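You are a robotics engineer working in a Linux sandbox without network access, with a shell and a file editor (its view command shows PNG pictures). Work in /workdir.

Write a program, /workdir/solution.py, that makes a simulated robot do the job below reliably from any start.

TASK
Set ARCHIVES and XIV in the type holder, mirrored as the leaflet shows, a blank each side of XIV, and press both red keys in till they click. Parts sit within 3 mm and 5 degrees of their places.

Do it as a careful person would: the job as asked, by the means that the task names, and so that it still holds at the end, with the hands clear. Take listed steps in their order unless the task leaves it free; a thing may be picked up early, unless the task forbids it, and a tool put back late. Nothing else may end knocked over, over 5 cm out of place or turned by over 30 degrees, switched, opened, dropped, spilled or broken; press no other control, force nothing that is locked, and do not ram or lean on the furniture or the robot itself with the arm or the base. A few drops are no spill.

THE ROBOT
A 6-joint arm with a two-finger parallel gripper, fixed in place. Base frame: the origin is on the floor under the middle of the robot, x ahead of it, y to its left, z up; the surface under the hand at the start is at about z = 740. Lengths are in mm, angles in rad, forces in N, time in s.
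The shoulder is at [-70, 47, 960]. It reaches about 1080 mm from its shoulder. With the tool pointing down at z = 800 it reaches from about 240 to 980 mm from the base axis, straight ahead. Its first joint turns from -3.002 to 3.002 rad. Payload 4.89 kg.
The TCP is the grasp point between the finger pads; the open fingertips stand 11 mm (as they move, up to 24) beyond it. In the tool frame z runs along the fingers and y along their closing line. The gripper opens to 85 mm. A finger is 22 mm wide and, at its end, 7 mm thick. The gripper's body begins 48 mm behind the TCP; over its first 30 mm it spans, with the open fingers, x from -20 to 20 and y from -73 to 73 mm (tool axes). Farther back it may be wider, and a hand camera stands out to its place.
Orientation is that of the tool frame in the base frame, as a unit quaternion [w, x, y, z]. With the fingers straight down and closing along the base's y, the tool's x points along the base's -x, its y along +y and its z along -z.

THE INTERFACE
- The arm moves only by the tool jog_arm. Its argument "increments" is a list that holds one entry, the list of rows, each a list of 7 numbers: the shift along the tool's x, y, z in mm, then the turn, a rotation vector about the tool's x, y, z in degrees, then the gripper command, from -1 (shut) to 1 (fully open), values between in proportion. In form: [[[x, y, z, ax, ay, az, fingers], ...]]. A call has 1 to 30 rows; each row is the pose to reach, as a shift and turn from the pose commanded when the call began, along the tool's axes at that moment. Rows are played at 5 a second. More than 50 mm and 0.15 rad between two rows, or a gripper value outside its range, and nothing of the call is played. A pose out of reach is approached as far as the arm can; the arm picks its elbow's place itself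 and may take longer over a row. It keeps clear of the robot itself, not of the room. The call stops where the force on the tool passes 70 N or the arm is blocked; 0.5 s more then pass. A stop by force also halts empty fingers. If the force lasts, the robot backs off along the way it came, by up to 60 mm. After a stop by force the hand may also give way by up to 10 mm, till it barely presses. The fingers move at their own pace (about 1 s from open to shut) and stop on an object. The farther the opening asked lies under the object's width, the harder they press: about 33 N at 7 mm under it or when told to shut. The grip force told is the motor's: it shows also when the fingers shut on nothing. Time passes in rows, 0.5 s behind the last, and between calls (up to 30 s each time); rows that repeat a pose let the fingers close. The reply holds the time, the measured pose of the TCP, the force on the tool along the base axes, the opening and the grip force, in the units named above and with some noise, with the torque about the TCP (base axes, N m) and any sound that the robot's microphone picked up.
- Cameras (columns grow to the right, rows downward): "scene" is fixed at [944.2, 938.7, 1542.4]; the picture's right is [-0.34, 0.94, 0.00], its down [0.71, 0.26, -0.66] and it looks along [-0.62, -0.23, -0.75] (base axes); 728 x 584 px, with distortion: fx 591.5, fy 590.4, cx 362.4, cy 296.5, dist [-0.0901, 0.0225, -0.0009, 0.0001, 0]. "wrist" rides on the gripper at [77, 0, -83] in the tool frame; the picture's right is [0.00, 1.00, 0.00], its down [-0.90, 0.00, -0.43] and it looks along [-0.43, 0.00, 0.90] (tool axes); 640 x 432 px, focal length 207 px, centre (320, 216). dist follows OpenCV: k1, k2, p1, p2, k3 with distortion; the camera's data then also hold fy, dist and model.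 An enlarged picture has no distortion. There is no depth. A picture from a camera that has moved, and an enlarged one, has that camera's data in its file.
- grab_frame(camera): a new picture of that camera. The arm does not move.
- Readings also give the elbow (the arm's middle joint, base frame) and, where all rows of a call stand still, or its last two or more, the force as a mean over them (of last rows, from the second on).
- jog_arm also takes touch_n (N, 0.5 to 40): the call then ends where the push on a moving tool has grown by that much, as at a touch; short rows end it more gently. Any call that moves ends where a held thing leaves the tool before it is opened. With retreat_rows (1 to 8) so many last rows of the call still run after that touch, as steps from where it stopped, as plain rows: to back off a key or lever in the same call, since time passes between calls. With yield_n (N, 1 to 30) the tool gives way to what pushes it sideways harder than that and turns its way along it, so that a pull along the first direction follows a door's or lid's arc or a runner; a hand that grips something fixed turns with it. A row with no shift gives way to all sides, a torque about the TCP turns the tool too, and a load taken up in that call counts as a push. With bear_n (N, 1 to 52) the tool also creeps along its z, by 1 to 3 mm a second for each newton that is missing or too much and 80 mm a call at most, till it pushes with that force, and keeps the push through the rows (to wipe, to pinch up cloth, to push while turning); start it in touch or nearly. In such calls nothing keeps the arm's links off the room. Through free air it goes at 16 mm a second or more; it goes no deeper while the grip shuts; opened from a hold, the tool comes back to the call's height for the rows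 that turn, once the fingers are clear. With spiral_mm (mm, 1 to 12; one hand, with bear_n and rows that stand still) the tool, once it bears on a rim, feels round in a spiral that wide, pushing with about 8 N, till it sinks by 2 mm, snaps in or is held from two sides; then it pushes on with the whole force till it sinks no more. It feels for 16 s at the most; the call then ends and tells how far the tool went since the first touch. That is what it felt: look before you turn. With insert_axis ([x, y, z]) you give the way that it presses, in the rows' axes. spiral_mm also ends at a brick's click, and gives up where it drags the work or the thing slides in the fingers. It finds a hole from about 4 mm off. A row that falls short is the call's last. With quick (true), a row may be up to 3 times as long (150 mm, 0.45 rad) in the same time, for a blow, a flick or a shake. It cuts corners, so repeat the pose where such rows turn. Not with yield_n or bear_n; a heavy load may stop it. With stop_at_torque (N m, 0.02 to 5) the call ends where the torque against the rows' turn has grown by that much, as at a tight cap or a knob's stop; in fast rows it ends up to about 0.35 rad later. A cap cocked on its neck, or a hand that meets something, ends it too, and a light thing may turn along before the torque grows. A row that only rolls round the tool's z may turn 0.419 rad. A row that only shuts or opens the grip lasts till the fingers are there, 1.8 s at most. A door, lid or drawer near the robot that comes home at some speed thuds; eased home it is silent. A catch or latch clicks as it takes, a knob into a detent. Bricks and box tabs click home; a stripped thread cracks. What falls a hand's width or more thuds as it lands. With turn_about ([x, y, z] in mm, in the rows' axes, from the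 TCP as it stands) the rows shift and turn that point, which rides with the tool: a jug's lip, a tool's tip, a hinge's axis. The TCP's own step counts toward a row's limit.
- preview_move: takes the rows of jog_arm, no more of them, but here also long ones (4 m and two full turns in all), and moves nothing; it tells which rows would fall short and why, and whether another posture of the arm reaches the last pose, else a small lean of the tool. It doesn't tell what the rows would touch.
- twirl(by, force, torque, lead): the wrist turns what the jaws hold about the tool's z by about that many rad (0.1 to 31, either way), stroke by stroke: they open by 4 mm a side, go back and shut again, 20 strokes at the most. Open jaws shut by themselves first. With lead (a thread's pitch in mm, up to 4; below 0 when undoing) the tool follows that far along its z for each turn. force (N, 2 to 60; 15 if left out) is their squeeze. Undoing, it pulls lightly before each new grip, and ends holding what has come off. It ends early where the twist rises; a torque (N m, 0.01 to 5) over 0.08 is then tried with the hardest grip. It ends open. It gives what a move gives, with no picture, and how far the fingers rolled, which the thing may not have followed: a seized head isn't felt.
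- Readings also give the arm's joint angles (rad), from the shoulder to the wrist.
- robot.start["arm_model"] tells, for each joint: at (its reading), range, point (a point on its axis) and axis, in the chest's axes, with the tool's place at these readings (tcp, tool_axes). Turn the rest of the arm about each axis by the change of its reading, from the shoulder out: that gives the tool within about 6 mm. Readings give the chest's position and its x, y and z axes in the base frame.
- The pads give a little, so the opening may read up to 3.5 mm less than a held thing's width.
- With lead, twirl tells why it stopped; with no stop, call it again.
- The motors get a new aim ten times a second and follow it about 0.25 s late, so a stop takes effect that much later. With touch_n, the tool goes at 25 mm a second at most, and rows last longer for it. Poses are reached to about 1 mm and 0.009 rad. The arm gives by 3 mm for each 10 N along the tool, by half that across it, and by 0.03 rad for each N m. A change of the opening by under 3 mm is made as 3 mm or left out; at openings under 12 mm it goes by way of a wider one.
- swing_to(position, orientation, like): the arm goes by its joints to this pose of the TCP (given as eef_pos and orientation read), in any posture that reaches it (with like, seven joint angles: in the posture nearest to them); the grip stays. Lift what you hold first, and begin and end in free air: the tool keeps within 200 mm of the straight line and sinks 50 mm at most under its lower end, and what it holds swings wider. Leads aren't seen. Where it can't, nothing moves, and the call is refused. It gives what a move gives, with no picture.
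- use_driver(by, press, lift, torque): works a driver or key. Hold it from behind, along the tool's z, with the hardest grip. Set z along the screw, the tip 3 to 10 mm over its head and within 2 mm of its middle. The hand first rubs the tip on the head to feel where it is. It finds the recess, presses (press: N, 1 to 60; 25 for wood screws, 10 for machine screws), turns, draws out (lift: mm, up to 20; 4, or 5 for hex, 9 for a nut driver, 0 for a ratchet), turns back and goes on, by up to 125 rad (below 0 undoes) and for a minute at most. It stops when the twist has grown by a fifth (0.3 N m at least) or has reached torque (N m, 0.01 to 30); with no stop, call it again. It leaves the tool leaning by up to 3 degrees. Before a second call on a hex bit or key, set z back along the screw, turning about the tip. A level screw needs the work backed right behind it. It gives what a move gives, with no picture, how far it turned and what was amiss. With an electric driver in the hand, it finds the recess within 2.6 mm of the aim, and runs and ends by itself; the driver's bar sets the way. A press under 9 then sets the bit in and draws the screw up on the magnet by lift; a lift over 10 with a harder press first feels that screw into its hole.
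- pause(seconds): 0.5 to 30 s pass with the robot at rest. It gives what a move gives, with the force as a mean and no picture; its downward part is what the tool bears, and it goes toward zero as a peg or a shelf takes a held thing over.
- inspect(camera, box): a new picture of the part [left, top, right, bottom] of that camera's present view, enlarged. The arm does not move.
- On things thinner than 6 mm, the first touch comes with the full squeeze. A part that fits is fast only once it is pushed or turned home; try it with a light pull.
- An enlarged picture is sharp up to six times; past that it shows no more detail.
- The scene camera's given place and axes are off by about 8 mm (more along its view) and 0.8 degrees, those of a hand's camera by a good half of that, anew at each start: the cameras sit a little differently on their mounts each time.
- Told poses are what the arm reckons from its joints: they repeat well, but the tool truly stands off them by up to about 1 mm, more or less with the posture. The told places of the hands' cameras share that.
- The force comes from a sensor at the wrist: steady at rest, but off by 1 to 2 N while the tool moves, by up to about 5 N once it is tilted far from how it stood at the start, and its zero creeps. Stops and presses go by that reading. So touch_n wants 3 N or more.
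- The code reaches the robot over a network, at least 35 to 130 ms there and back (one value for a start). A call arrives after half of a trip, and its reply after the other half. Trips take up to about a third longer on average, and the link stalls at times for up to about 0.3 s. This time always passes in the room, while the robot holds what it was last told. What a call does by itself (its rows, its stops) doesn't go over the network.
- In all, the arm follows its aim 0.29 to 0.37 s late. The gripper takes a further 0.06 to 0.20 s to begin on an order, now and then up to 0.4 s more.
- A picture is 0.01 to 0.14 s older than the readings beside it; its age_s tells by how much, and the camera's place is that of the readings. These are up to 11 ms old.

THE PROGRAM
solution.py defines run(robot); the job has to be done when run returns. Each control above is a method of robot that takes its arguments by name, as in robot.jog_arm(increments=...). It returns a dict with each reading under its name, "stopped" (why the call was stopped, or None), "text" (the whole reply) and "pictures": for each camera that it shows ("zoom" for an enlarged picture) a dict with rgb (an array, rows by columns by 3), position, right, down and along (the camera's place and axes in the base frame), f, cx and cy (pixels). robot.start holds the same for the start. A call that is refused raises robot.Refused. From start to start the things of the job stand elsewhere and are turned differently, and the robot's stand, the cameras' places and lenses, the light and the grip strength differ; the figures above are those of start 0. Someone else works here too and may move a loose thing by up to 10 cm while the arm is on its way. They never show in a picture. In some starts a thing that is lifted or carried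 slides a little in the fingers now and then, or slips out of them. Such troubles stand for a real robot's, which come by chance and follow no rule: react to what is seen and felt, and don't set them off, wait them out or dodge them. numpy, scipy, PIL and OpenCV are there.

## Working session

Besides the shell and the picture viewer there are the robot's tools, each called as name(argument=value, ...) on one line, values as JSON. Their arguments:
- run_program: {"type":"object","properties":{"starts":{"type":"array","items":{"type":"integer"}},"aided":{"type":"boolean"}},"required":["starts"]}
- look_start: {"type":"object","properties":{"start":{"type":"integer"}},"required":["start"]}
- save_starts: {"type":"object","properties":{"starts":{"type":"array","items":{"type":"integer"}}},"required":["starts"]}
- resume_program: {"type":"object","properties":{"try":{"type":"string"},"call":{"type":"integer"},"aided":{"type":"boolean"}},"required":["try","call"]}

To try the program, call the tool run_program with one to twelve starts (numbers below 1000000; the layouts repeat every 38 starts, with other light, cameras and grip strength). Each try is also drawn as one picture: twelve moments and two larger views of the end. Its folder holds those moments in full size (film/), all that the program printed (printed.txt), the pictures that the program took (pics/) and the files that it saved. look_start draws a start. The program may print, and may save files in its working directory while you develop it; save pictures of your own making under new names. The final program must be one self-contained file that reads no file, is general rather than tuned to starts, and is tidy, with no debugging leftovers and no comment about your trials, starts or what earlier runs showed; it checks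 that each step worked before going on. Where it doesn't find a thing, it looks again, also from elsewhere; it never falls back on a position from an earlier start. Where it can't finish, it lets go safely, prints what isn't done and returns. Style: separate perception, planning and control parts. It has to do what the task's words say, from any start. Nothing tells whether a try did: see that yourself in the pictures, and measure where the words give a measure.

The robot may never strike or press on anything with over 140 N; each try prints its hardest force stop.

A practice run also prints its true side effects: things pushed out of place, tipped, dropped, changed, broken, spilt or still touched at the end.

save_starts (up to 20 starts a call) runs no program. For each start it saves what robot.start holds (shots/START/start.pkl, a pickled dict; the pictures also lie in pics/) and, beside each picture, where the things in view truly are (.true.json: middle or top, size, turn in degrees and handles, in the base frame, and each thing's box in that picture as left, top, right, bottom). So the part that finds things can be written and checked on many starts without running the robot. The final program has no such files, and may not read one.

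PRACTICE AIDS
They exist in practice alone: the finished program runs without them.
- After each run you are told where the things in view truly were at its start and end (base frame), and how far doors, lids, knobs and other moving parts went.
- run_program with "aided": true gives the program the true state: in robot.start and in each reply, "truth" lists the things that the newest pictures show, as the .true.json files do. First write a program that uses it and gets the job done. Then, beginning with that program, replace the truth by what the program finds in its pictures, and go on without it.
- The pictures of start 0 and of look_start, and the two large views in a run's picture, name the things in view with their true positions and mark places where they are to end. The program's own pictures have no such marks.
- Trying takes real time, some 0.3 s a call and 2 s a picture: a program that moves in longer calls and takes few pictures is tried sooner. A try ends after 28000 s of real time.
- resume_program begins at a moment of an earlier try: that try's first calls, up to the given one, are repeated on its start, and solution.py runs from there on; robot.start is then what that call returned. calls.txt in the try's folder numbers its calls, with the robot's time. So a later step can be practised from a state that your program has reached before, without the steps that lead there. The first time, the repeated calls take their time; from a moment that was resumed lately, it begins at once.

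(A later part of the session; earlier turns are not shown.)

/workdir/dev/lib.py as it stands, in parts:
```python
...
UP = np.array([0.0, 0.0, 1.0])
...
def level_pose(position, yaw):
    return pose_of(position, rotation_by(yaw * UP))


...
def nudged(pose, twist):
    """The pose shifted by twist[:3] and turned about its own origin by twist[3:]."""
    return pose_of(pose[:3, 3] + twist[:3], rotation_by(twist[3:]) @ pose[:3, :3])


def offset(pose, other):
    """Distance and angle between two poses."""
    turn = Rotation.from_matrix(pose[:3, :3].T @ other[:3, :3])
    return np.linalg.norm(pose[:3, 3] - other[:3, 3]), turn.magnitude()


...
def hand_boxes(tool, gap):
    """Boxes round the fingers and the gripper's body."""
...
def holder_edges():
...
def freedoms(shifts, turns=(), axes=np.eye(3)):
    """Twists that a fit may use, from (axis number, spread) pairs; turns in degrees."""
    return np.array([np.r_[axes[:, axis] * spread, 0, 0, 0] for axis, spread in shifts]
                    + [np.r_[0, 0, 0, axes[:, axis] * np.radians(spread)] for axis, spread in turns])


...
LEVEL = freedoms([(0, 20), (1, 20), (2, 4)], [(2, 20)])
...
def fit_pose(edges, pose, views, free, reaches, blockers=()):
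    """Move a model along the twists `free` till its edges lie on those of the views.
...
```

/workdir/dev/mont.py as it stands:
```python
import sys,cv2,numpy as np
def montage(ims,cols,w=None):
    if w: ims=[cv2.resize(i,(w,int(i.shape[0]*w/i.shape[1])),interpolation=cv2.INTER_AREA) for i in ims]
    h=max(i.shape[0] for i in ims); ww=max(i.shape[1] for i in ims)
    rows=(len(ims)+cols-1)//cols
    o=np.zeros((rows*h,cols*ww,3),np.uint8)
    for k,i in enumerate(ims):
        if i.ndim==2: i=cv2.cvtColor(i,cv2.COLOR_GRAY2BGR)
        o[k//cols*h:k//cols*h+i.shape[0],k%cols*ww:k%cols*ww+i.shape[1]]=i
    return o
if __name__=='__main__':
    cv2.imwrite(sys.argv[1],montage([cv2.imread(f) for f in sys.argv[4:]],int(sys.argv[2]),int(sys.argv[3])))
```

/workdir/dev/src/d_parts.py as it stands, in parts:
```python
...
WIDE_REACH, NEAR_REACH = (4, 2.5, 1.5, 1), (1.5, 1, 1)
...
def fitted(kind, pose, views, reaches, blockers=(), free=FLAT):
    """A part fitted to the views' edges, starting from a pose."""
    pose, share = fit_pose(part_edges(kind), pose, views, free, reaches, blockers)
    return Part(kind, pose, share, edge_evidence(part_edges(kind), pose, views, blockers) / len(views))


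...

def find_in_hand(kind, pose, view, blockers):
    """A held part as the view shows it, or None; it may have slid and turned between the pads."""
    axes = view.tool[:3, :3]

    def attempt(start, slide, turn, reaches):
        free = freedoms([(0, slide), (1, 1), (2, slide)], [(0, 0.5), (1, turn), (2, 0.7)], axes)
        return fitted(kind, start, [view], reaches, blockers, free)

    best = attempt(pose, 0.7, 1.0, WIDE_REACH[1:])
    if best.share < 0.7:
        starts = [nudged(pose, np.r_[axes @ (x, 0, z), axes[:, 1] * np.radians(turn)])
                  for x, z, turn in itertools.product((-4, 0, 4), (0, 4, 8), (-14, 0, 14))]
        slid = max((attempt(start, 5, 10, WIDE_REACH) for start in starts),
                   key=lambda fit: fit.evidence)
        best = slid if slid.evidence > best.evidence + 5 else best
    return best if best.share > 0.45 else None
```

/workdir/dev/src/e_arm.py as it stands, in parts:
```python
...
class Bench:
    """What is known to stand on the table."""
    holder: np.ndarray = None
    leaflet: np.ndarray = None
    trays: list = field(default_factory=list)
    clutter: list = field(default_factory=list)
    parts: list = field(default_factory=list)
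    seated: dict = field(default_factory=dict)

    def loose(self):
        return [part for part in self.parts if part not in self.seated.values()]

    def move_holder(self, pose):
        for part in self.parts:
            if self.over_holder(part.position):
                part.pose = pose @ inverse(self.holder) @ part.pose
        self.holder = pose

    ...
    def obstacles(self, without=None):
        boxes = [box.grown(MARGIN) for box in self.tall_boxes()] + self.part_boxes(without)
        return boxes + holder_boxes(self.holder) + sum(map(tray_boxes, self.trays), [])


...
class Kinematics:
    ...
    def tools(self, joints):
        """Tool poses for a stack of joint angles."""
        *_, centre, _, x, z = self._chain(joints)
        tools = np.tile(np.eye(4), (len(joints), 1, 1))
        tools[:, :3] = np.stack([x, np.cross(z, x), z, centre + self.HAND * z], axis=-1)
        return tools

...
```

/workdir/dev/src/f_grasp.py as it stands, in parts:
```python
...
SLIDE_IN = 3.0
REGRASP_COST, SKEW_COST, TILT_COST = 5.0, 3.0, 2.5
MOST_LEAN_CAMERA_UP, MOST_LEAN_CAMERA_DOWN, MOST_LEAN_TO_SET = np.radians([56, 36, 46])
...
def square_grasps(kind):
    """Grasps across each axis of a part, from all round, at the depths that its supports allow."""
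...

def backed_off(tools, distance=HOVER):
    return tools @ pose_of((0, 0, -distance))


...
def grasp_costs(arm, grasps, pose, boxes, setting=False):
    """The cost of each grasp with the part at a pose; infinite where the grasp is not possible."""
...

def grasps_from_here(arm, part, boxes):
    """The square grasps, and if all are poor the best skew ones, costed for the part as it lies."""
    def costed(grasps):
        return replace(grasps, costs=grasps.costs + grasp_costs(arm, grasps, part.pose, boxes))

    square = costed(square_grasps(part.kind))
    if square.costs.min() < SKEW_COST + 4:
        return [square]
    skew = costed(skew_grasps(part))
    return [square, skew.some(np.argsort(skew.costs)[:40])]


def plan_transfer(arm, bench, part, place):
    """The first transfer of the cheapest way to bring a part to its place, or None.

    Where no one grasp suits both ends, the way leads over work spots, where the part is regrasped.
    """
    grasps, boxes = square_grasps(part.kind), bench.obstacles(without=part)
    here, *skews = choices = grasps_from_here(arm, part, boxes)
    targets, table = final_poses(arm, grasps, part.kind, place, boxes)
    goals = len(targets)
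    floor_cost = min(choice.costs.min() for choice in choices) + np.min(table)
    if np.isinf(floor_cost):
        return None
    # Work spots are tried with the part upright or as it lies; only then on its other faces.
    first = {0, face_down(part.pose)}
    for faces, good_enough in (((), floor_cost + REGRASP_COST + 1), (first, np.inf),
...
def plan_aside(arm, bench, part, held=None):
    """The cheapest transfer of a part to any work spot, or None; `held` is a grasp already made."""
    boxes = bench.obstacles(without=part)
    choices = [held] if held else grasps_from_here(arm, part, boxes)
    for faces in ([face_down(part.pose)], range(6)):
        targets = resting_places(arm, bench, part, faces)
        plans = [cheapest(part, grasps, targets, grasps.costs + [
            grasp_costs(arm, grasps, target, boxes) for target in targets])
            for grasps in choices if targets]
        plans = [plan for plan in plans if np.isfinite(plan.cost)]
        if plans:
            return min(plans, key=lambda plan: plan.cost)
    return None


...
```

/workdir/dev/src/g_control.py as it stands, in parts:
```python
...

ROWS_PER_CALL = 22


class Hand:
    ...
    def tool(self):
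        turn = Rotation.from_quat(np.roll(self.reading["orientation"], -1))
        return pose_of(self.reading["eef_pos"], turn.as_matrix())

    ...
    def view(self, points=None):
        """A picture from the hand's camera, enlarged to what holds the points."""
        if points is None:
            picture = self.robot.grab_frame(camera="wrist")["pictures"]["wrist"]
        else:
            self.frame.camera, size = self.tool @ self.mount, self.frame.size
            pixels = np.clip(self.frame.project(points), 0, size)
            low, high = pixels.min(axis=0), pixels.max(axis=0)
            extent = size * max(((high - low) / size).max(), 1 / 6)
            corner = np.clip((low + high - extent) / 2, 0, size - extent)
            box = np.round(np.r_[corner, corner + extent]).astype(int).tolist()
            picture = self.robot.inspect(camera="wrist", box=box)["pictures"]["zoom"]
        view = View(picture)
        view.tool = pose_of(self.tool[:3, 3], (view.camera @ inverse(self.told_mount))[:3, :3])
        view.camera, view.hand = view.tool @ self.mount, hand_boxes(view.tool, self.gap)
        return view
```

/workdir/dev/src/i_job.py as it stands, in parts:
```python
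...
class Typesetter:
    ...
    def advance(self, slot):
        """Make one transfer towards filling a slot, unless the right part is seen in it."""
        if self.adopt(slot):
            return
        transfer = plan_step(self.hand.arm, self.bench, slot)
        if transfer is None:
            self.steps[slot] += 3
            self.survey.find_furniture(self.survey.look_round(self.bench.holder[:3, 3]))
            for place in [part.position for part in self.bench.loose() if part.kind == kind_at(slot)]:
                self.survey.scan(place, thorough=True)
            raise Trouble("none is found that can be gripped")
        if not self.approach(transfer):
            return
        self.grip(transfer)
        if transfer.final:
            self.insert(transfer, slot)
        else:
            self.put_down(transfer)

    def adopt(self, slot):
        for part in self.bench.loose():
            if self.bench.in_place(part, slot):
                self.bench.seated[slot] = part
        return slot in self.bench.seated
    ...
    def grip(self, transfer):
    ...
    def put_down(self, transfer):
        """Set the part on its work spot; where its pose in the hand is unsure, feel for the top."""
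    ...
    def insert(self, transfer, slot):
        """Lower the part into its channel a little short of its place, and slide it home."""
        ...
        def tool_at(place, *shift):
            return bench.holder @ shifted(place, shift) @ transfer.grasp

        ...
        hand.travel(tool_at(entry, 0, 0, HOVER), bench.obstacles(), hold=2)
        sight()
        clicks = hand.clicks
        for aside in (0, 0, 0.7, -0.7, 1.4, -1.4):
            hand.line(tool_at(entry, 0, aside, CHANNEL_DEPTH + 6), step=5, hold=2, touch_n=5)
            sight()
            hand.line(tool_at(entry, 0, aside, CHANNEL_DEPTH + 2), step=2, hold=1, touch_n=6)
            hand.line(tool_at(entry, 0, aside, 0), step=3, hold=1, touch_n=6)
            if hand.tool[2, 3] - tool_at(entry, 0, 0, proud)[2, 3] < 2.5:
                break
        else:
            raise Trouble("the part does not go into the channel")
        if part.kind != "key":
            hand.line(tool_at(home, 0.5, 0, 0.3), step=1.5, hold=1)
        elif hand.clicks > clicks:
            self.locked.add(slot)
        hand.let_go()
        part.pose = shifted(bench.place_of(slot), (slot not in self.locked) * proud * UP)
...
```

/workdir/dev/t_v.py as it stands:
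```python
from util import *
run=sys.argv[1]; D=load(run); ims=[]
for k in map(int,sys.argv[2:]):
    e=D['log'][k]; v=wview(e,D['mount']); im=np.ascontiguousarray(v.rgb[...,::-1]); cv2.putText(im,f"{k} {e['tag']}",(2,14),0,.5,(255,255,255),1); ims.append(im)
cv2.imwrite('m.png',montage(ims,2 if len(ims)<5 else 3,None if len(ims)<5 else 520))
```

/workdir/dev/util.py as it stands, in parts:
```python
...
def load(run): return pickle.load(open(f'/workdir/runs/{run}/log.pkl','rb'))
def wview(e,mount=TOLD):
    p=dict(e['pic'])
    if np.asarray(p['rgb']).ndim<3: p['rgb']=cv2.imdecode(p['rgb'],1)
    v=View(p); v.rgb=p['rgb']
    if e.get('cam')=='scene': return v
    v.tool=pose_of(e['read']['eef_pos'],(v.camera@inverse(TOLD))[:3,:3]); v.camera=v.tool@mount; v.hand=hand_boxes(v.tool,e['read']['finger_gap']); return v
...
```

```bash
cd /workdir/dev; cat > ed.py <<'E'
def sub(f,a,b):
    f='/workdir/dev/src/'+f; s=open(f).read(); assert s.count(a)==1,(f,a,s.count(a)); open(f,'w').write(s.replace(a,b))
def cut(f,start,end,new):
    f='/workdir/dev/src/'+f; s=open(f).read(); assert s.count(start)==1,(f,start,s.count(start)); i=s.index(start); j=len(s) if end is None else s.index(end,i); open(f,'w').write(s[:i]+new+s[j:])
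E
python3 - <<'E'
from ed import *
cut('d_parts.py','def find_in_hand',None,'''def find_in_hand(kind, pose, view, blockers):
    """A held part as the view shows it, or None; it may have slid and turned between the pads."""
    axes = view.tool[:3, :3]

    def attempt(across, down, turned, slide, turn):
        start = nudged(pose, np.r_[across * axes[:, 0] - down * UP, np.radians(turned) * axes[:, 1]])
        free = freedoms([(0, slide), (1, 1), (2, slide)], [(0, 0.5), (1, turn), (2, 0.7)], axes)
        return fitted(kind, start, [view], WIDE_REACH if turned else WIDE_REACH[1:], blockers, free)

    def merit(fit):
        """A plain block shows few edges, so any slide counts against a fit, least of all a sag."""
        (x, y, z), (distance, angle) = fit.position - pose[:3, 3], offset(pose, fit.pose)
        return fit.evidence - distance - 1.5 * np.degrees(angle) - 3 * (np.hypot(x, y) + max(z, 0))

    fits = [attempt(0, 0, 0, 0.7, 1)]
    fits += [attempt(*start, 2, 1.5) for start in itertools.product((-3, 0, 3), (0, 3, 6, 9), (0,))]
    fits += [attempt(*start, 4, 6) for start in itertools.product((-4, 0, 4), (0, 5), (-14, 14))]
    best = max(fits, key=merit)
    return best if best.share > 0.4 else None
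''')
sub('g_control.py','''        view.camera, view.hand = view.tool @ self.mount, hand_boxes(view.tool, self.gap)
''','''        view.camera = view.tool @ self.mount
        view.hand = hand_boxes(view.tool, self.gap - (PAD_OVERLAP if self.held else 0))
''')
sub('g_control.py','''ROWS_PER_CALL = 22
''','''ROWS_PER_CALL = 22
PAD_OVERLAP = 2.6  # The pads cover the edges of what they hold, so these are not relied on.
''')
sub('e_arm.py','''    seated: dict = field(default_factory=dict)
''','''    seated: dict = field(default_factory=dict)
    failures: list = field(default_factory=list)
''')
sub('e_arm.py','''    """What is known to stand on the table."""''','''    """What is known to stand on the table, and the transfers that have gone wrong."""''')
sub('f_grasp.py','REGRASP_COST, SKEW_COST, TILT_COST = 5.0, 3.0, 2.5','REGRASP_COST, SKEW_COST, TILT_COST, FAILURE_COST = 5.0, 3.0, 2.5, 1.0')
sub('f_grasp.py','''def backed_off(tools''','''def wary(grasps, kind, bench):
    """The grasps, made dearer for each time that one from the same direction has failed."""
    alike = [np.einsum("nij,ij->n", grasps.tools[:, :3, :3], failure.grasp[:3, :3]) > 2.9
             for failure in bench.failures if failure.part.kind == kind]
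    return replace(grasps, costs=grasps.costs + FAILURE_COST * sum(alike))


def backed_off(tools''')
sub('f_grasp.py','''def grasps_from_here(arm, part, boxes):
    """The square grasps, and if all are poor the best skew ones, costed for the part as it lies."""
    def costed(grasps):
        return replace(grasps, costs=grasps.costs + grasp_costs(arm, grasps, part.pose, boxes))
''','''def grasps_from_here(arm, bench, part):
    """The square grasps, and if all are poor the best skew ones, costed for the part as it lies."""
    def costed(grasps):
        costs = grasp_costs(arm, grasps, part.pose, bench.obstacles(without=part))
        return wary(replace(grasps, costs=grasps.costs + costs), part.kind, bench)
''')
sub('f_grasp.py','''    grasps, boxes = square_grasps(part.kind), bench.obstacles(without=part)
    here, *skews = choices = grasps_from_here(arm, part, boxes)''','''    grasps, boxes = wary(square_grasps(part.kind), part.kind, bench), bench.obstacles(without=part)
    here, *skews = choices = grasps_from_here(arm, bench, part)''')
sub('f_grasp.py','''[held] if held else grasps_from_here(arm, part, boxes)''','''[held] if held else grasps_from_here(arm, bench, part)''')
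sub('i_job.py','''        self.grip(transfer)
        if transfer.final:
            self.insert(transfer, slot)
        else:
            self.put_down(transfer)
''','''        try:
            self.grip(transfer)
            if transfer.final:
                self.insert(transfer, slot)
            else:
                self.put_down(transfer)
        except Trouble:
            self.bench.failures.append(transfer)
            raise
''')
sub('i_job.py','''            if hand.tool[2, 3] - tool_at(entry, 0, 0, proud)[2, 3] < 2.5:
                break''','''            if hand.tool[2, 3] - tool_at(entry, 0, 0, proud)[2, 3] < 2.5 or hand.clicks > clicks:
                break''')
E
python3 build.py x_trace.py; sed -n 700,760p ../runs/020_start16/trace.txt | cut -c1-170 | grep -A14 "^insert(T\[key"
```

```text
insert(T[key@[455.6 434.3 759. ] yaw -149.7 up [0. 0. 1.] sh 1.00 ev 66 w25.0 lean 0>0 to [655. 322. 763.] final True sq True c1.7], (1,5))
      #358 t=628 rows=9  pos=[651.5, 322.6, 827.3] F=[0.1, -0.1, -0.3] gap=24.8  
      #359 pic 101
   find_in_hand -> d=[-0.01 -0.31  0.07] r=[ 0.2 -0.2 -0. ] sh 0.73
   holder True d=[ 0.13 -0.06  0.01] r=[0.  0.  0.3] sh 0.84
      #360 t=630 rows=8 {'touch_n': 5} pos=[650.8, 323.3, 801.3] F=[0.1, -0.2, 0.1] gap=24.8  
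         err(tool) d=[ 0.25  0.45 -0.39] r=[-0.2  0.2  0.2]
      #361 pic 102
   find_in_hand -> d=[-0.47  0.39 -4.27] r=[-0.1 -9.4 -0.1] sh 0.76
   holder True d=[ 0.19 -0.18  0.23] r=[ 0.   0.  -0.1] sh 0.87
      #362 t=632 rows=4 {'touch_n': 6} pos=[646.7, 325.4, 799.9] F=[0.4, -0.3, -0.5] gap=24.8  
         err(tool) d=[0.29 0.49 0.27] r=[ 0.1 -0.  -0.3]
      #363 t=634 rows=5 {'touch_n': 6} pos=[647.2, 324.5, 788.5] F=[-0.1, 0.0, 0.0] gap=24.8  
         err(tool) d=[-0.6  -0.16 -0.19] r=[ 0.1 -0.   0.2]
      #364 t=635 rows=1  pos=[647.2, 324.5, 788.6] F=[-0.2, 0.2, 0.1] gap=31.5  
```

run_program(starts=[15,20,21,23,24,1], aided=true)

```text
start 15: the program ran to its end; ended at 653 s after 391 calls; force stops 0; side effects: none; picture: runs/021_start15/film.png
truly, at the start (base frame, mm): type holder middle [335.0, 723.0, 749.0], turned 107.0 degrees; letter a type middle [670.0, 625.0, 757.0], turned -180.0 degrees; letter r type middle [576.0, 716.0, 757.0], turned 14.0 degrees; letter c type middle [506.0, 688.0, 757.0], turned 175.0 degrees; letter h type middle [670.0, 680.0, 757.0], turned -180.0 degrees; letter i type middle [708.0, 621.0, 757.0], turned 176.0 degrees; letter v type middle [112.0, 625.0, 757.0], turned -180.0 degrees; letter e type middle [567.0, 621.0, 757.0], turned 126.0 degrees; letter s type middle [633.0, 693.0, 757.0], turned -6.0 degrees; blank spacer middle [135.0, 735.0, 755.0], turned -180.0 degrees; letter x type middle [4.0, 625.0, 757.0], turned -180.0 degrees; letter i type middle [481.0, 617.0, 752.0], turned 170.0 degrees; letter v type middle [134.0, 671.0, 757.0], turned 129.0 degrees; blank spacer middle [64.0, 738.0, 755.0], turned 174.0 degrees; red locking key middle [84.0, 692.0, 753.0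], turned -119.0 degrees; red locking key middle [13.0, 688.0, 753.0], turned 139.0 degrees
truly, at the end (base frame, mm): type holder middle [335.0, 723.0, 749.0], turned 107.0 degrees; letter a type middle [289.0, 791.0, 760.0], turned 107.0 degrees; letter r type middle [296.0, 769.0, 760.0], turned 106.0 degrees; letter c type middle [302.0, 748.0, 760.0], turned 106.0 degrees; letter h type middle [309.0, 727.0, 760.0], turned 106.0 degrees; letter i type middle [314.0, 709.0, 760.0], turned -74.0 degrees; letter v type middle [319.0, 692.0, 760.0], turned 106.0 degrees; letter e type middle [325.0, 671.0, 760.0], turned 107.0 degrees; letter s type middle [331.0, 653.0, 760.0], turned 106.0 degrees; blank spacer middle [341.0, 792.0, 758.0], turned -73.0 degrees; letter x type middle [351.0, 755.0, 760.0], turned 106.0 degrees; letter i type middle [356.0, 738.0, 760.0], turned 106.0 degrees; letter v type middle [361.0, 721.0, 760.0], turned 106.0 degrees; blank spacer middle [372.0, 685.0, 758.0], turned -74.0 degrees; red locking key middle [335.0, 638.0, 762.0], turned 106.0 degrees; red locking key middle [382.0, 652.0, 762.0], turned 106.0 degrees
Both lines are set and locked.
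JUDGE A:0.6 R:1.2 C:1.4 H:1.6 I:1.6 V:1.4 E:1.2 S:0.5 blank:1.0 X:0.6 I:0.7 V:0.7 blank:0.8 key:0.7 key:0.2
END CPU 79 calls 391 pics 118 t 652.6 leant []

start 20: the program ran to its end; ended at 623 s after 365 calls; force stops 0; side effects: none; picture: runs/021_start20/film.png
truly, at the start (base frame, mm): type holder middle [740.0, 354.0, 749.0], turned -99.0 degrees; letter a type middle [918.0, 41.0, 757.0], turned 139.0 degrees; letter r type middle [862.0, 205.0, 757.0], turned -144.0 degrees; letter c type middle [889.0, 83.0, 757.0], turned 123.0 degrees; letter h type middle [954.0, 83.0, 757.0], turned 139.0 degrees; letter i type middle [932.0, 123.0, 757.0], turned 20.0 degrees; letter v type middle [490.0, 548.0, 757.0], turned -26.0 degrees; letter e type middle [820.0, 127.0, 757.0], turned 139.0 degrees; letter s type middle [889.0, 158.0, 757.0], turned 57.0 degrees; blank spacer middle [615.0, 495.0, 755.0], turned 135.0 degrees; letter x type middle [608.0, 441.0, 757.0], turned -33.0 degrees; letter i type middle [993.0, 78.0, 757.0], turned -44.0 degrees; letter v type middle [520.0, 438.0, 757.0], turned 76.0 degrees; blank spacer middle [544.0, 566.0, 755.0], turned 135.0 degrees; red locking key middle [475.0, 462.0, 753.0], turned 51.0 degrees; red locking key middle [558.0, 476.0, 753.0], turned -109.0 degrees
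truly, at the end (base frame, mm): type holder middle [740.0, 354.0, 749.0], turned -99.0 degrees; letter a type middle [753.0, 273.0, 760.0], turned -99.0 degrees; letter r type middle [756.0, 296.0, 760.0], turned -99.0 degrees; letter c type middle [759.0, 318.0, 760.0], turned -99.0 degrees; letter h type middle [763.0, 340.0, 760.0], turned -99.0 degrees; letter i type middle [765.0, 358.0, 760.0], turned -99.0 degrees; letter v type middle [718.0, 367.0, 760.0], turned -99.0 degrees; letter e type middle [771.0, 397.0, 760.0], turned -99.0 degrees; letter s type middle [774.0, 415.0, 760.0], turned -99.0 degrees; blank spacer middle [723.0, 404.0, 758.0], turned -99.0 degrees; letter x type middle [712.0, 332.0, 760.0], turned -99.0 degrees; letter i type middle [715.0, 350.0, 760.0], turned 81.0 degrees; letter v type middle [768.0, 376.0, 760.0], turned -99.0 degrees; blank spacer middle [706.0, 295.0, 758.0], turned -99.0 degrees; red locking key middle [729.0, 439.0, 762.0], turned -99.0 degrees; red locking key middle [777.0, 431.0, 762.0], turned -99.0 degrees
Both lines are set and locked.
JUDGE A:0.1 R:0.6 C:0.4 H:0.4 I:0.9 V:0.3 E:0.7 S:0.7 blank:0.3 X:0.7 I:0.3 V:0.8 blank:1.2 key:0.1 key:-0.4
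END CPU 73 calls 365 pics 104 t 623.1 leant []

start 21: the program ran to its end; ended at 640 s after 375 calls; force stops 0; side effects: none; picture: runs/021_start21/film.png
truly, at the start (base frame, mm): type holder middle [748.0, 325.0, 749.0], turned 63.0 degrees; letter a type middle [876.0, 73.0, 757.0], turned 103.0 degrees; letter r type middle [945.0, 74.0, 757.0], turned 147.0 degrees; letter c type middle [870.0, 14.0, 757.0], turned 135.0 degrees; letter h type middle [916.0, 4.0, 757.0], turned -68.0 degrees; letter i type middle [979.0, -6.0, 757.0], turned -144.0 degrees; letter v type middle [544.0, 379.0, 757.0], turned 44.0 degrees; letter e type middle [824.0, 60.0, 757.0], turned 135.0 degrees; letter s type middle [902.0, 138.0, 757.0], turned 135.0 degrees; blank spacer middle [640.0, 405.0, 755.0], turned -99.0 degrees; letter x type middle [445.0, 439.0, 757.0], turned 135.0 degrees; letter i type middle [846.0, 123.0, 757.0], turned 59.0 degrees; letter v type middle [483.0, 401.0, 757.0], turned 135.0 degrees; blank spacer middle [499.0, 474.0, 755.0], turned 79.0 degrees; red locking key middle [562.0, 416.0, 753.0], turned -162.0 degrees; red locking key middle [471.0, 562.0, 748.0], turned -48.0 degrees
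truly, at the end (base frame, mm): type holder middle [748.0, 325.0, 749.0], turned 63.0 degrees; letter a type middle [762.0, 406.0, 760.0], turned 63.0 degrees; letter r type middle [751.0, 385.0, 760.0], turned 63.0 degrees; letter c type middle [741.0, 365.0, 760.0], turned 63.0 degrees; letter h type middle [731.0, 346.0, 760.0], turned 63.0 degrees; letter i type middle [774.0, 321.0, 760.0], turned -117.0 degrees; letter v type middle [766.0, 305.0, 760.0], turned 63.0 degrees; letter e type middle [705.0, 294.0, 760.0], turned 63.0 degrees; letter s type middle [696.0, 278.0, 760.0], turned 63.0 degrees; blank spacer middle [799.0, 370.0, 758.0], turned -117.0 degrees; letter x type middle [782.0, 337.0, 760.0], turned 63.0 degrees; letter i type middle [722.0, 329.0, 760.0], turned -117.0 degrees; letter v type middle [715.0, 314.0, 760.0], turned 63.0 degrees; blank spacer middle [748.0, 272.0, 758.0], turned 63.0 degrees; red locking key middle [732.0, 241.0, 762.0], turned 63.0 degrees; red locking key middle [689.0, 263.0, 762.0], turned 63.0 degrees
Both lines are set and locked.
JUDGE A:0.7 R:0.7 C:0.3 H:1.2 I:0.6 V:1.6 E:0.9 S:0.8 blank:-0.0 X:0.8 I:0.7 V:0.5 blank:0.7 key:-0.1 key:-0.3
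END CPU 82 calls 375 pics 106 t 640.0 leant []

start 23: the program ran to its end; ended at 622 s after 364 calls; force stops 0; side effects: none; picture: runs/021_start23/film.png
truly, at the start (base frame, mm): type holder middle [705.0, 351.0, 749.0], turned -133.0 degrees; letter a type middle [829.0, -13.0, 757.0], turned 46.0 degrees; letter r type middle [878.0, 78.0, 757.0], turned -146.0 degrees; letter c type middle [787.0, 26.0, 757.0], turned 80.0 degrees; letter h type middle [903.0, -2.0, 757.0], turned -4.0 degrees; letter i type middle [761.0, 113.0, 757.0], turned -17.0 degrees; letter v type middle [450.0, 390.0, 757.0], turned -42.0 degrees; letter e type middle [753.0, 60.0, 757.0], turned 135.0 degrees; letter s type middle [827.0, 158.0, 757.0], turned -78.0 degrees; blank spacer middle [544.0, 424.0, 755.0], turned 135.0 degrees; letter x type middle [374.0, 439.0, 757.0], turned 135.0 degrees; letter i type middle [827.0, 100.0, 757.0], turned -99.0 degrees; letter v type middle [529.0, 380.0, 757.0], turned -159.0 degrees; blank spacer middle [474.0, 495.0, 755.0], turned 135.0 degrees; red locking key middle [491.0, 443.0, 753.0], turned 150.0 degrees; red locking key middle [421.0, 479.0, 753.0], turned -55.0 degrees
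truly, at the end (base frame, mm): type holder middle [705.0, 351.0, 749.0], turned -133.0 degrees; letter a type middle [669.0, 277.0, 760.0], turned -133.0 degrees; letter r type middle [685.0, 294.0, 760.0], turned -133.0 degrees; letter c type middle [700.0, 310.0, 760.0], turned -133.0 degrees; letter h type middle [716.0, 326.0, 760.0], turned -133.0 degrees; letter i type middle [682.0, 362.0, 760.0], turned 46.0 degrees; letter v type middle [694.0, 374.0, 760.0], turned -134.0 degrees; letter e type middle [755.0, 369.0, 760.0], turned -133.0 degrees; letter s type middle [768.0, 382.0, 760.0], turned -133.0 degrees; blank spacer middle [720.0, 402.0, 758.0], turned -134.0 degrees; letter x type middle [670.0, 348.0, 760.0], turned -133.0 degrees; letter i type middle [728.0, 339.0, 760.0], turned 47.0 degrees; letter v type middle [740.0, 352.0, 760.0], turned -133.0 degrees; blank spacer middle [644.0, 321.0, 758.0], turned -133.0 degrees; red locking key middle [779.0, 394.0, 762.0], turned -133.0 degrees; red locking key middle [743.0, 427.0, 762.0], turned -133.0 degrees
Setting the key: the part is not where it was.
Both lines are set and locked.
JUDGE A:0.8 R:1.2 C:1.2 H:1.0 I:1.9 V:1.8 E:0.8 S:0.7 blank:0.3 X:0.7 I:0.1 V:0.9 blank:0.4 key:0.0 key:0.4
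END CPU 87 calls 364 pics 111 t 621.8 leant []

start 24: the program ran to its end; ended at 2695 s after 1397 calls; force stops 0; side effects: none; picture: runs/021_start24/film.png
truly, at the start (base frame, mm): type holder middle [733.0, 374.0, 749.0], turned -113.0 degrees; letter a type middle [741.0, 151.0, 757.0], turned -46.0 degrees; letter r type middle [841.0, 127.0, 757.0], turned 135.0 degrees; letter c type middle [764.0, 49.0, 757.0], turned 135.0 degrees; letter h type middle [847.0, 64.0, 757.0], turned 59.0 degrees; letter i type middle [803.0, 88.0, 757.0], turned 135.0 degrees; letter v type middle [384.0, 419.0, 757.0], turned -97.0 degrees; letter e type middle [740.0, 85.0, 757.0], turned -11.0 degrees; letter s type middle [809.0, 27.0, 757.0], turned -114.0 degrees; blank spacer middle [473.0, 395.0, 755.0], turned -52.0 degrees; letter x type middle [329.0, 480.0, 757.0], turned 135.0 degrees; letter i type middle [788.0, 115.0, 757.0], turned -59.0 degrees; letter v type middle [398.0, 469.0, 757.0], turned -59.0 degrees; blank spacer middle [418.0, 558.0, 755.0], turned 105.0 degrees; red locking key middle [457.0, 495.0, 753.0], turned 149.0 degrees; red locking key middle [375.0, 502.0, 753.0], turned -83.0 degrees
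truly, at the end (base frame, mm): type holder middle [733.0, 374.0, 749.0], turned -113.0 degrees; letter a type middle [741.0, 151.0, 757.0], turned -46.0 degrees; letter r type middle [842.0, 127.0, 757.0], turned 135.0 degrees; letter c type middle [764.0, 49.0, 757.0], turned 135.0 degrees; letter h type middle [847.0, 64.0, 757.0], turned 59.0 degrees; letter i type middle [803.0, 88.0, 757.0], turned 135.0 degrees; letter v type middle [384.0, 419.0, 757.0], turned -97.0 degrees; letter e type middle [740.0, 85.0, 757.0], turned -11.0 degrees; letter s type middle [809.0, 27.0, 757.0], turned -114.0 degrees; blank spacer middle [473.0, 395.0, 755.0], turned -52.0 degrees; letter x type middle [329.0, 480.0, 757.0], turned 135.0 degrees; letter i type middle [788.0, 115.0, 757.0], turned -59.0 degrees; letter v type middle [398.0, 469.0, 757.0], turned -59.0 degrees; blank spacer middle [418.0, 558.0, 755.0], turned 105.0 degrees; red locking key middle [457.0, 495.0, 753.0], turned 149.0 degrees; red locking key middle [375.0, 502.0, 753.0], turned -83.0 degrees
solution.py:632: RuntimeWarning: invalid value encountered in divide
  return plus / plus.sum() - minus / minus.sum()
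Setting the A: the fingers did not get the part.
8x Setting the A: the part is not where it was.
4x Setting the A: the fingers met something.
5x Setting the blank: none is found that can be gripped.
Not done: A in line 1, R in line 1, C in line 1, H in line 1, I in line 1, V in line 1, E in line 1, S in line 1, blank in line 2, X in line 2, I in line 2, V in line 2, blank in line 2, key in line 1, key in line 2, click of key 1, click of key 2.
JUDGE A:BAD[124.3  70.1  -2.5],67,0 R:BAD[130.6 172.4  -2.5],248,0 C:BAD[254.9 131.1  -2.5],248,0 H:BAD[231.  201.7  -2.5],172,0 I:BAD[225.7 127.4  -2.5],54,0 V:BAD[  69.8 -369.9   -2.5],54,0 E:BAD[311.3  95.   -2.5],102,0 S:BAD[356.  181.1  -2.5],-1,0 blank:BAD[  19.  -223.1   -2.8],61,0 X:BAD[  34
END CPU 803 calls 1397 pics 799 t 2694.8 leant []

start 1: the program ran to its end; ended at 629 s after 373 calls; force stops 0; side effects: none; picture: runs/021_start1/film.png
truly, at the start (base frame, mm): type holder middle [343.0, 775.0, 749.0], turned -67.0 degrees; letter a type middle [647.0, 580.0, 757.0], turned -19.0 degrees; letter r type middle [546.0, 631.0, 757.0], turned -65.0 degrees; letter c type middle [605.0, 575.0, 757.0], turned 180.0 degrees; letter h type middle [670.0, 630.0, 757.0], turned 180.0 degrees; letter i type middle [618.0, 694.0, 757.0], turned 39.0 degrees; letter v type middle [64.0, 633.0, 757.0], turned 56.0 degrees; letter e type middle [634.0, 624.0, 757.0], turned -1.0 degrees; letter s type middle [591.0, 622.0, 757.0], turned -138.0 degrees; blank spacer middle [135.0, 685.0, 755.0], turned 180.0 degrees; letter x type middle [4.0, 575.0, 757.0], turned 180.0 degrees; letter i type middle [521.0, 568.0, 757.0], turned -125.0 degrees; letter v type middle [58.0, 575.0, 757.0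], turned 180.0 degrees; blank spacer middle [4.0, 671.0, 755.0], turned 114.0 degrees; red locking key middle [130.0, 626.0, 753.0], turned 119.0 degrees; red locking key middle [62.0, 674.0, 753.0], turned 117.0 degrees
truly, at the end (base frame, mm): type holder middle [343.0, 775.0, 749.0], turned -67.0 degrees; letter a type middle [396.0, 712.0, 760.0], turned -67.0 degrees; letter r type middle [387.0, 734.0, 760.0], turned -67.0 degrees; letter c type middle [379.0, 754.0, 760.0], turned -67.0 degrees; letter h type middle [370.0, 775.0, 760.0], turned -66.0 degrees; letter i type middle [324.0, 758.0, 760.0], turned -67.0 degrees; letter v type middle [317.0, 774.0, 760.0], turned -67.0 degrees; letter e type middle [347.0, 828.0, 760.0], turned -67.0 degrees; letter s type middle [340.0, 845.0, 760.0], turned -67.0 degrees; blank spacer middle [346.0, 707.0, 758.0], turned 113.0 degrees; letter x type middle [331.0, 742.0, 760.0], turned -67.0 degrees; letter i type middle [363.0, 792.0, 760.0], turned 113.0 degrees; letter v type middle [356.0, 808.0, 760.0], turned -67.0 degrees; blank spacer middle [302.0, 809.0, 758.0], turned -67.0 degrees; red locking key middle [334.0, 860.0, 762.0], turned -68.0 degrees; red locking key middle [289.0, 841.0, 762.0], turned -67.0 degrees
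Both lines are set and locked.
JUDGE A:0.9 R:0.8 C:1.2 H:0.7 I:1.0 V:1.1 E:0.8 S:0.7 blank:0.5 X:0.3 I:0.7 V:0.9 blank:0.6 key:0.2 key:0.0
END CPU 71 calls 373 pics 106 t 628.5 leant []
```

```bash
cd /workdir/dev; head -75 ../runs/021_start24/trace.txt | grep -v "pic \|err(tool)" | cut -c1-250; python3 t_v.py 021_start24 0 1 2 3 4 5 6 7 8
```

```text
find_bench()
      #2 t=2 rows=3  pos=[384.5, 278.1, 1110.4] F=[0.1, -0.6, -0.5] gap=85.1  
      #3 t=5 rows=9  pos=[692.8, 330.0, 1109.3] F=[-0.8, -0.1, -0.3] gap=85.1  
      #5 t=8 rows=11  pos=[691.7, 330.2, 1110.0] F=[-0.1, -0.3, 0.1] gap=85.1  
      #7 t=11 rows=11  pos=[691.6, 330.3, 1110.5] F=[0.0, -0.6, 0.0] gap=85.1  
      #9 t=19 rows=9  pos=[703.1, 311.4, 829.4] F=[-0.3, 0.0, 0.4] gap=85.1  
      #11 t=22 rows=11  pos=[714.5, 265.3, 885.5] F=[-0.3, -0.2, 0.0] gap=85.1  
      #13 t=25 rows=11  pos=[801.0, 366.6, 829.2] F=[0.3, -0.4, 0.0] gap=85.1  
      #15 t=29 rows=15  pos=[666.3, 439.9, 885.2] F=[0.2, -0.5, -0.8] gap=85.1  
      #17 t=32 rows=11  pos=[680.0, 399.4, 829.8] F=[-0.2, 0.0, 0.1] gap=85.1  
   calibrate_mount -> 0.41
   find_bench -> mount d=[ 9.45 -1.96 -2.32] r=[-0.2 -0.6 -2.8] holder [736.5 367.2 757.9] -111.0 leaflet [522.7 167.1 740. ] trays ([819.7  87.4 740. ],[405.7 446.8 740. ]) clutter 2
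scan([819.7  87.4 740. ])
      #19 t=37 rows=10  pos=[787.5, 142.6, 926.3] F=[0.2, 0.0, -0.9] gap=85.1  
   scan -> A E H S I O R C I missing ['V', 'V', 'key', 'key', 'blank', 'blank', 'X']
scan([405.7 446.8 740. ])
      #24 t=42 rows=16  pos=[342.0, 449.2, 928.1] F=[-0.4, -0.2, 0.0] gap=85.1  
examine([366.6 497.2 760. ], (key))
      #29 t=48 rows=19  pos=[356.0, 552.4, 839.3] F=[-0.4, -0.4, -0.4] gap=85.1  
      #31 t=51 rows=10  pos=[417.5, 514.4, 840.5] F=[-0.5, -0.8, 1.2] gap=85.1  
   identify -> (key@[371.9 513.  754.7] yaw 31.9 up [-1.   -0.03  0.  ] sh 0.65 ev 25,21.18)
examine([448.1 493.8 760. ], (key))
      #33 t=55 rows=11  pos=[458.7, 531.1, 848.8] F=[-0.4, -0.2, -0.6] gap=85.1  
      #35 t=58 rows=10  pos=[495.2, 507.8, 844.1] F=[-0.8, -0.4, 1.6] gap=85.1  
   identify -> (key@[456.4 504.3 758.9] yaw -6.6 up [-1.    0.03  0.04] sh 0.66 ev 33,34.46)
examine([404.6 556.8 760. ], (blank))
      #37 t=62 rows=10  pos=[393.3, 611.8, 839.0] F=[-0.2, -0.9, -0.6] gap=85.1  
      #39 t=65 rows=10  pos=[425.2, 579.8, 852.3] F=[-0.6, -0.9, 1.1] gap=85.1  
   identify -> (blank@[411.5 565.4 760.6] yaw 106.1 up [-0.03  0.04  1.  ] sh 0.63 ev 39,28.78)
examine([466.5 394.  760. ], (blank))
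      #41 t=69 rows=11  pos=[459.3, 459.5, 830.5] F=[-0.4, 0.2, -0.7] gap=85.1  
      #43 t=72 rows=10  pos=[507.4, 405.4, 846.7] F=[-0.6, -0.8, 1.0] gap=85.1  
   identify -> (blank@[471.  405.9 757.3] yaw 129.9 up [-0.02 -0.03  1.  ] sh 0.53 ev 26,35.82)
      #45 t=76 rows=11  pos=[475.4, 455.7, 834.9] F=[1.1, -0.9, 0.3] gap=85.1  
   identify -> (blank@[470.3 405.7 754.8] yaw 131.3 up [0. 0. 1.] sh 0.31 ev -3,10.43)
      #47 t=80 rows=11  pos=[407.9, 432.7, 827.0] F=[1.1, -0.2, -0.4] gap=85.1  
   identify -> (blank@[470.3 405.7 754.8] yaw 131.3 up [0. 0. 1.] sh 0.24 ev -10,6.91)
   scan -> A E H S I O R C I X V T V key key blank missing ['blank']
search([736.5 367.2 757.9])
scan([736.5 367.2 757.9], False)
      #49 t=85 rows=10  pos=[680.1, 398.6, 927.1] F=[-0.1, -0.6, -0.5] gap=85.1  
   find_again -> A None
examine([780.3 403.9 760. ], (blank))
```

View /workdir/dev/m.png

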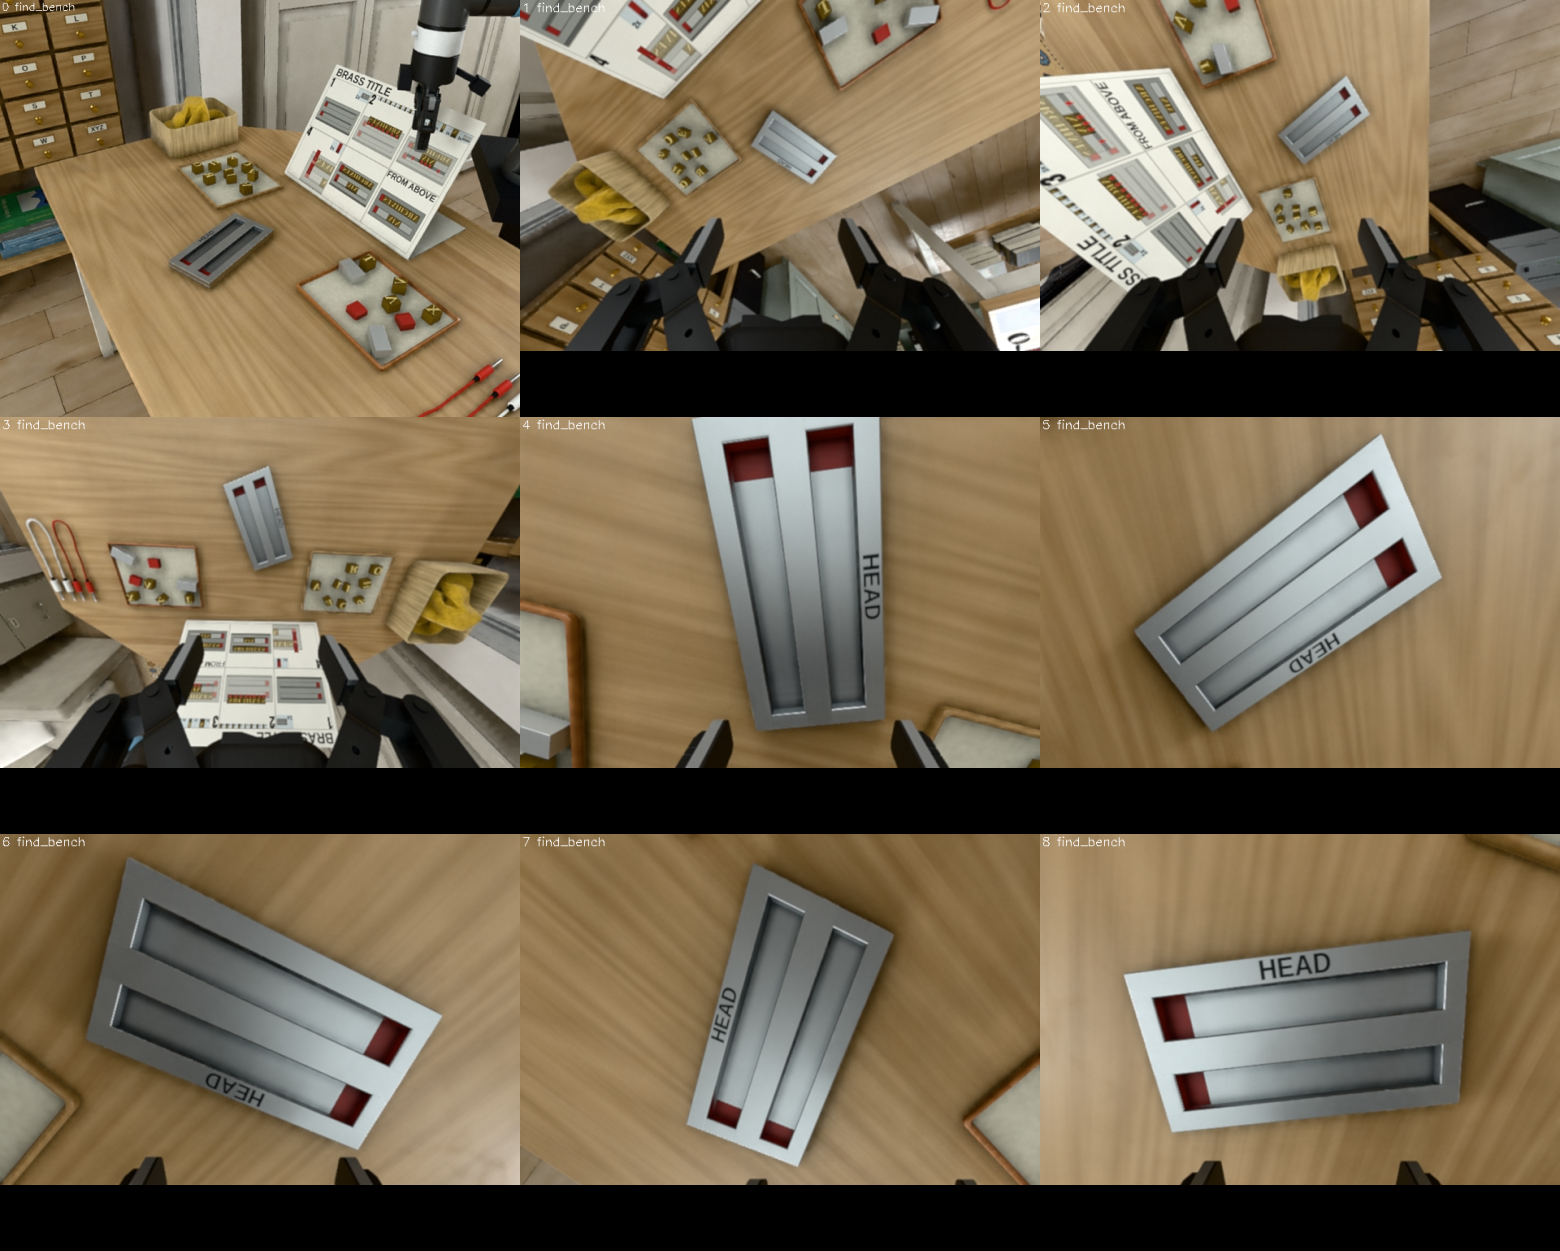

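```bash
cd /workdir/dev; grep -h "calibrate_mount" ../runs/0{17,18,19,20,21}*/trace.txt | awk '{printf $3" "}'; echo; cat > t_cal3.py <<'E'
from util import *
import glob
C=[]
for run in sorted(sum([glob.glob(f'/workdir/runs/{a}*') for a in sys.argv[1:]],[])):
    D=load(run[14:]); L=[e for e in D['log'][:16] if e['tag']=='find_bench' and e['cam']!='scene']
    h=[t for t in L[-1]['truth'] if 'holder' in t['name']][0]
    C.append(dict(run=run[14:],L=[dict(e,truth=None) for e in L],true=level_pose((*h['centre'][:2],758),np.radians(h['yaw'])),mount=D['mount']))
pickle.dump(C,open('cal.pkl','wb'))
for c in C:
    V=[wview(e) for e in c['L']]; H=c['L'][-1]['holder']
    print(c['run'],'first guess off %.1f mm %.1f deg'%(offset(H,c['true'])[0],np.degrees(offset(H,c['true'])[1])),np.array([fit_pose(holder_edges(),H,[v],LEVEL,(10,7,5,3,2))[1] for v in V]))
E
python3 t_cal3.py 017 018 019 020 021
```

```text
0.26 0.23 0.20 0.23 0.19 0.22 0.23 0.27 0.42 0.28 0.19 0.23 0.27 0.23 0.21 0.34 0.22 0.20 0.25 0.22 0.20 0.18 0.19 0.41 
017_start0 first guess off 3.7 mm 1.0 deg [0.92 0.92 0.92 0.94 0.92 0.96 0.94 0.96]
017_start22 first guess off 5.6 mm 0.0 deg [0.86 0.95 0.98 0.96 0.96 0.98 0.97 0.98]
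018_start2 first guess off 3.9 mm 2.0 deg [0.97 0.98 0.99 0.98 0.98 0.97 0.98 0.97]
018_start3 first guess off 3.1 mm 1.0 deg [0.94 0.94 0.96 0.97 0.99 0.97 0.93 0.97]
018_start5 first guess off 5.7 mm 1.0 deg [0.91 0.93 0.95 0.97 0.95 0.98 0.97 0.95]
018_start6 first guess off 4.3 mm 0.0 deg [0.99 0.98 0.97 0.94 0.95 0.96 0.97 0.95]
018_start7 first guess off 2.4 mm 2.0 deg [0.99 0.99 0.95 0.98 0.99 0.99 0.98 1.  ]
018_start8 first guess off 3.1 mm 1.0 deg [0.99 0.99 1.   0.95 0.92 0.91 0.92 0.96]
019_start10 first guess off 1.2 mm 2.0 deg [0.86 0.75 0.7  0.86 0.73 0.76 0.69 0.66]
019_start12 first guess off 4.8 mm 1.0 deg [1.   1.   0.98 0.92 0.94 0.9  0.87 0.9 ]
019_start13 first guess off 4.1 mm 0.0 deg [0.98 0.99 0.99 0.97 0.95 0.97 0.98 0.79]
019_start9 first guess off 1.4 mm 1.0 deg [0.94 0.94 0.95 0.97 0.97 1.   0.97 0.99]
020_start0 first guess off 3.7 mm 1.0 deg [0.93 0.92 0.9  0.93 0.91 0.96 0.94 0.97]
020_start14 first guess off 6.4 mm 0.0 deg [0.87 0.92 0.92 0.96 0.93 0.94 0.77 0.27]
020_start15 first guess off 2.1 mm 1.0 deg [0.99 0.98 0.95 0.96 0.96 0.97 0.97 0.96]
020_start16 first guess off 2.8 mm 1.0 deg [0.75 0.82 0.79 0.9  0.92 0.7  0.87 0.8 ]
020_start17 first guess off 0.9 mm 2.0 deg [0.98 0.99 1.   0.99 0.96 0.95 0.93 0.98]
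020_start18 first guess off 3.1 mm 2.0 deg [0.97 0.99 0.97 0.96 0.99 0.98 0.98 1.  ]
021_start1 first guess off 4.0 mm 1.0 deg [0.99 0.96 0.97 0.97 0.99 0.96 0.99 0.97]
021_start15 first guess off 2.1 mm 1.0 deg [0.99 0.96 0.95 0.96 0.96 0.98 0.97 0.96]
021_start20 first guess off 3.3 mm 1.0 deg [0.97 0.98 0.98 0.97 0.95 0.98 0.96 0.98]
021_start21 first guess off 3.7 mm 1.0 deg [0.96 0.94 0.95 0.97 0.99 1.   0.81 0.99]
021_start23 first guess off 4.2 mm 3.0 deg [0.99 0.99 0.98 0.95 0.96 0.97 0.97 1.  ]
021_start24 first guess off 7.7 mm 1.0 deg [0.79 0.91 0.9  0.99 1.   0.81 0.34 0.41]
```

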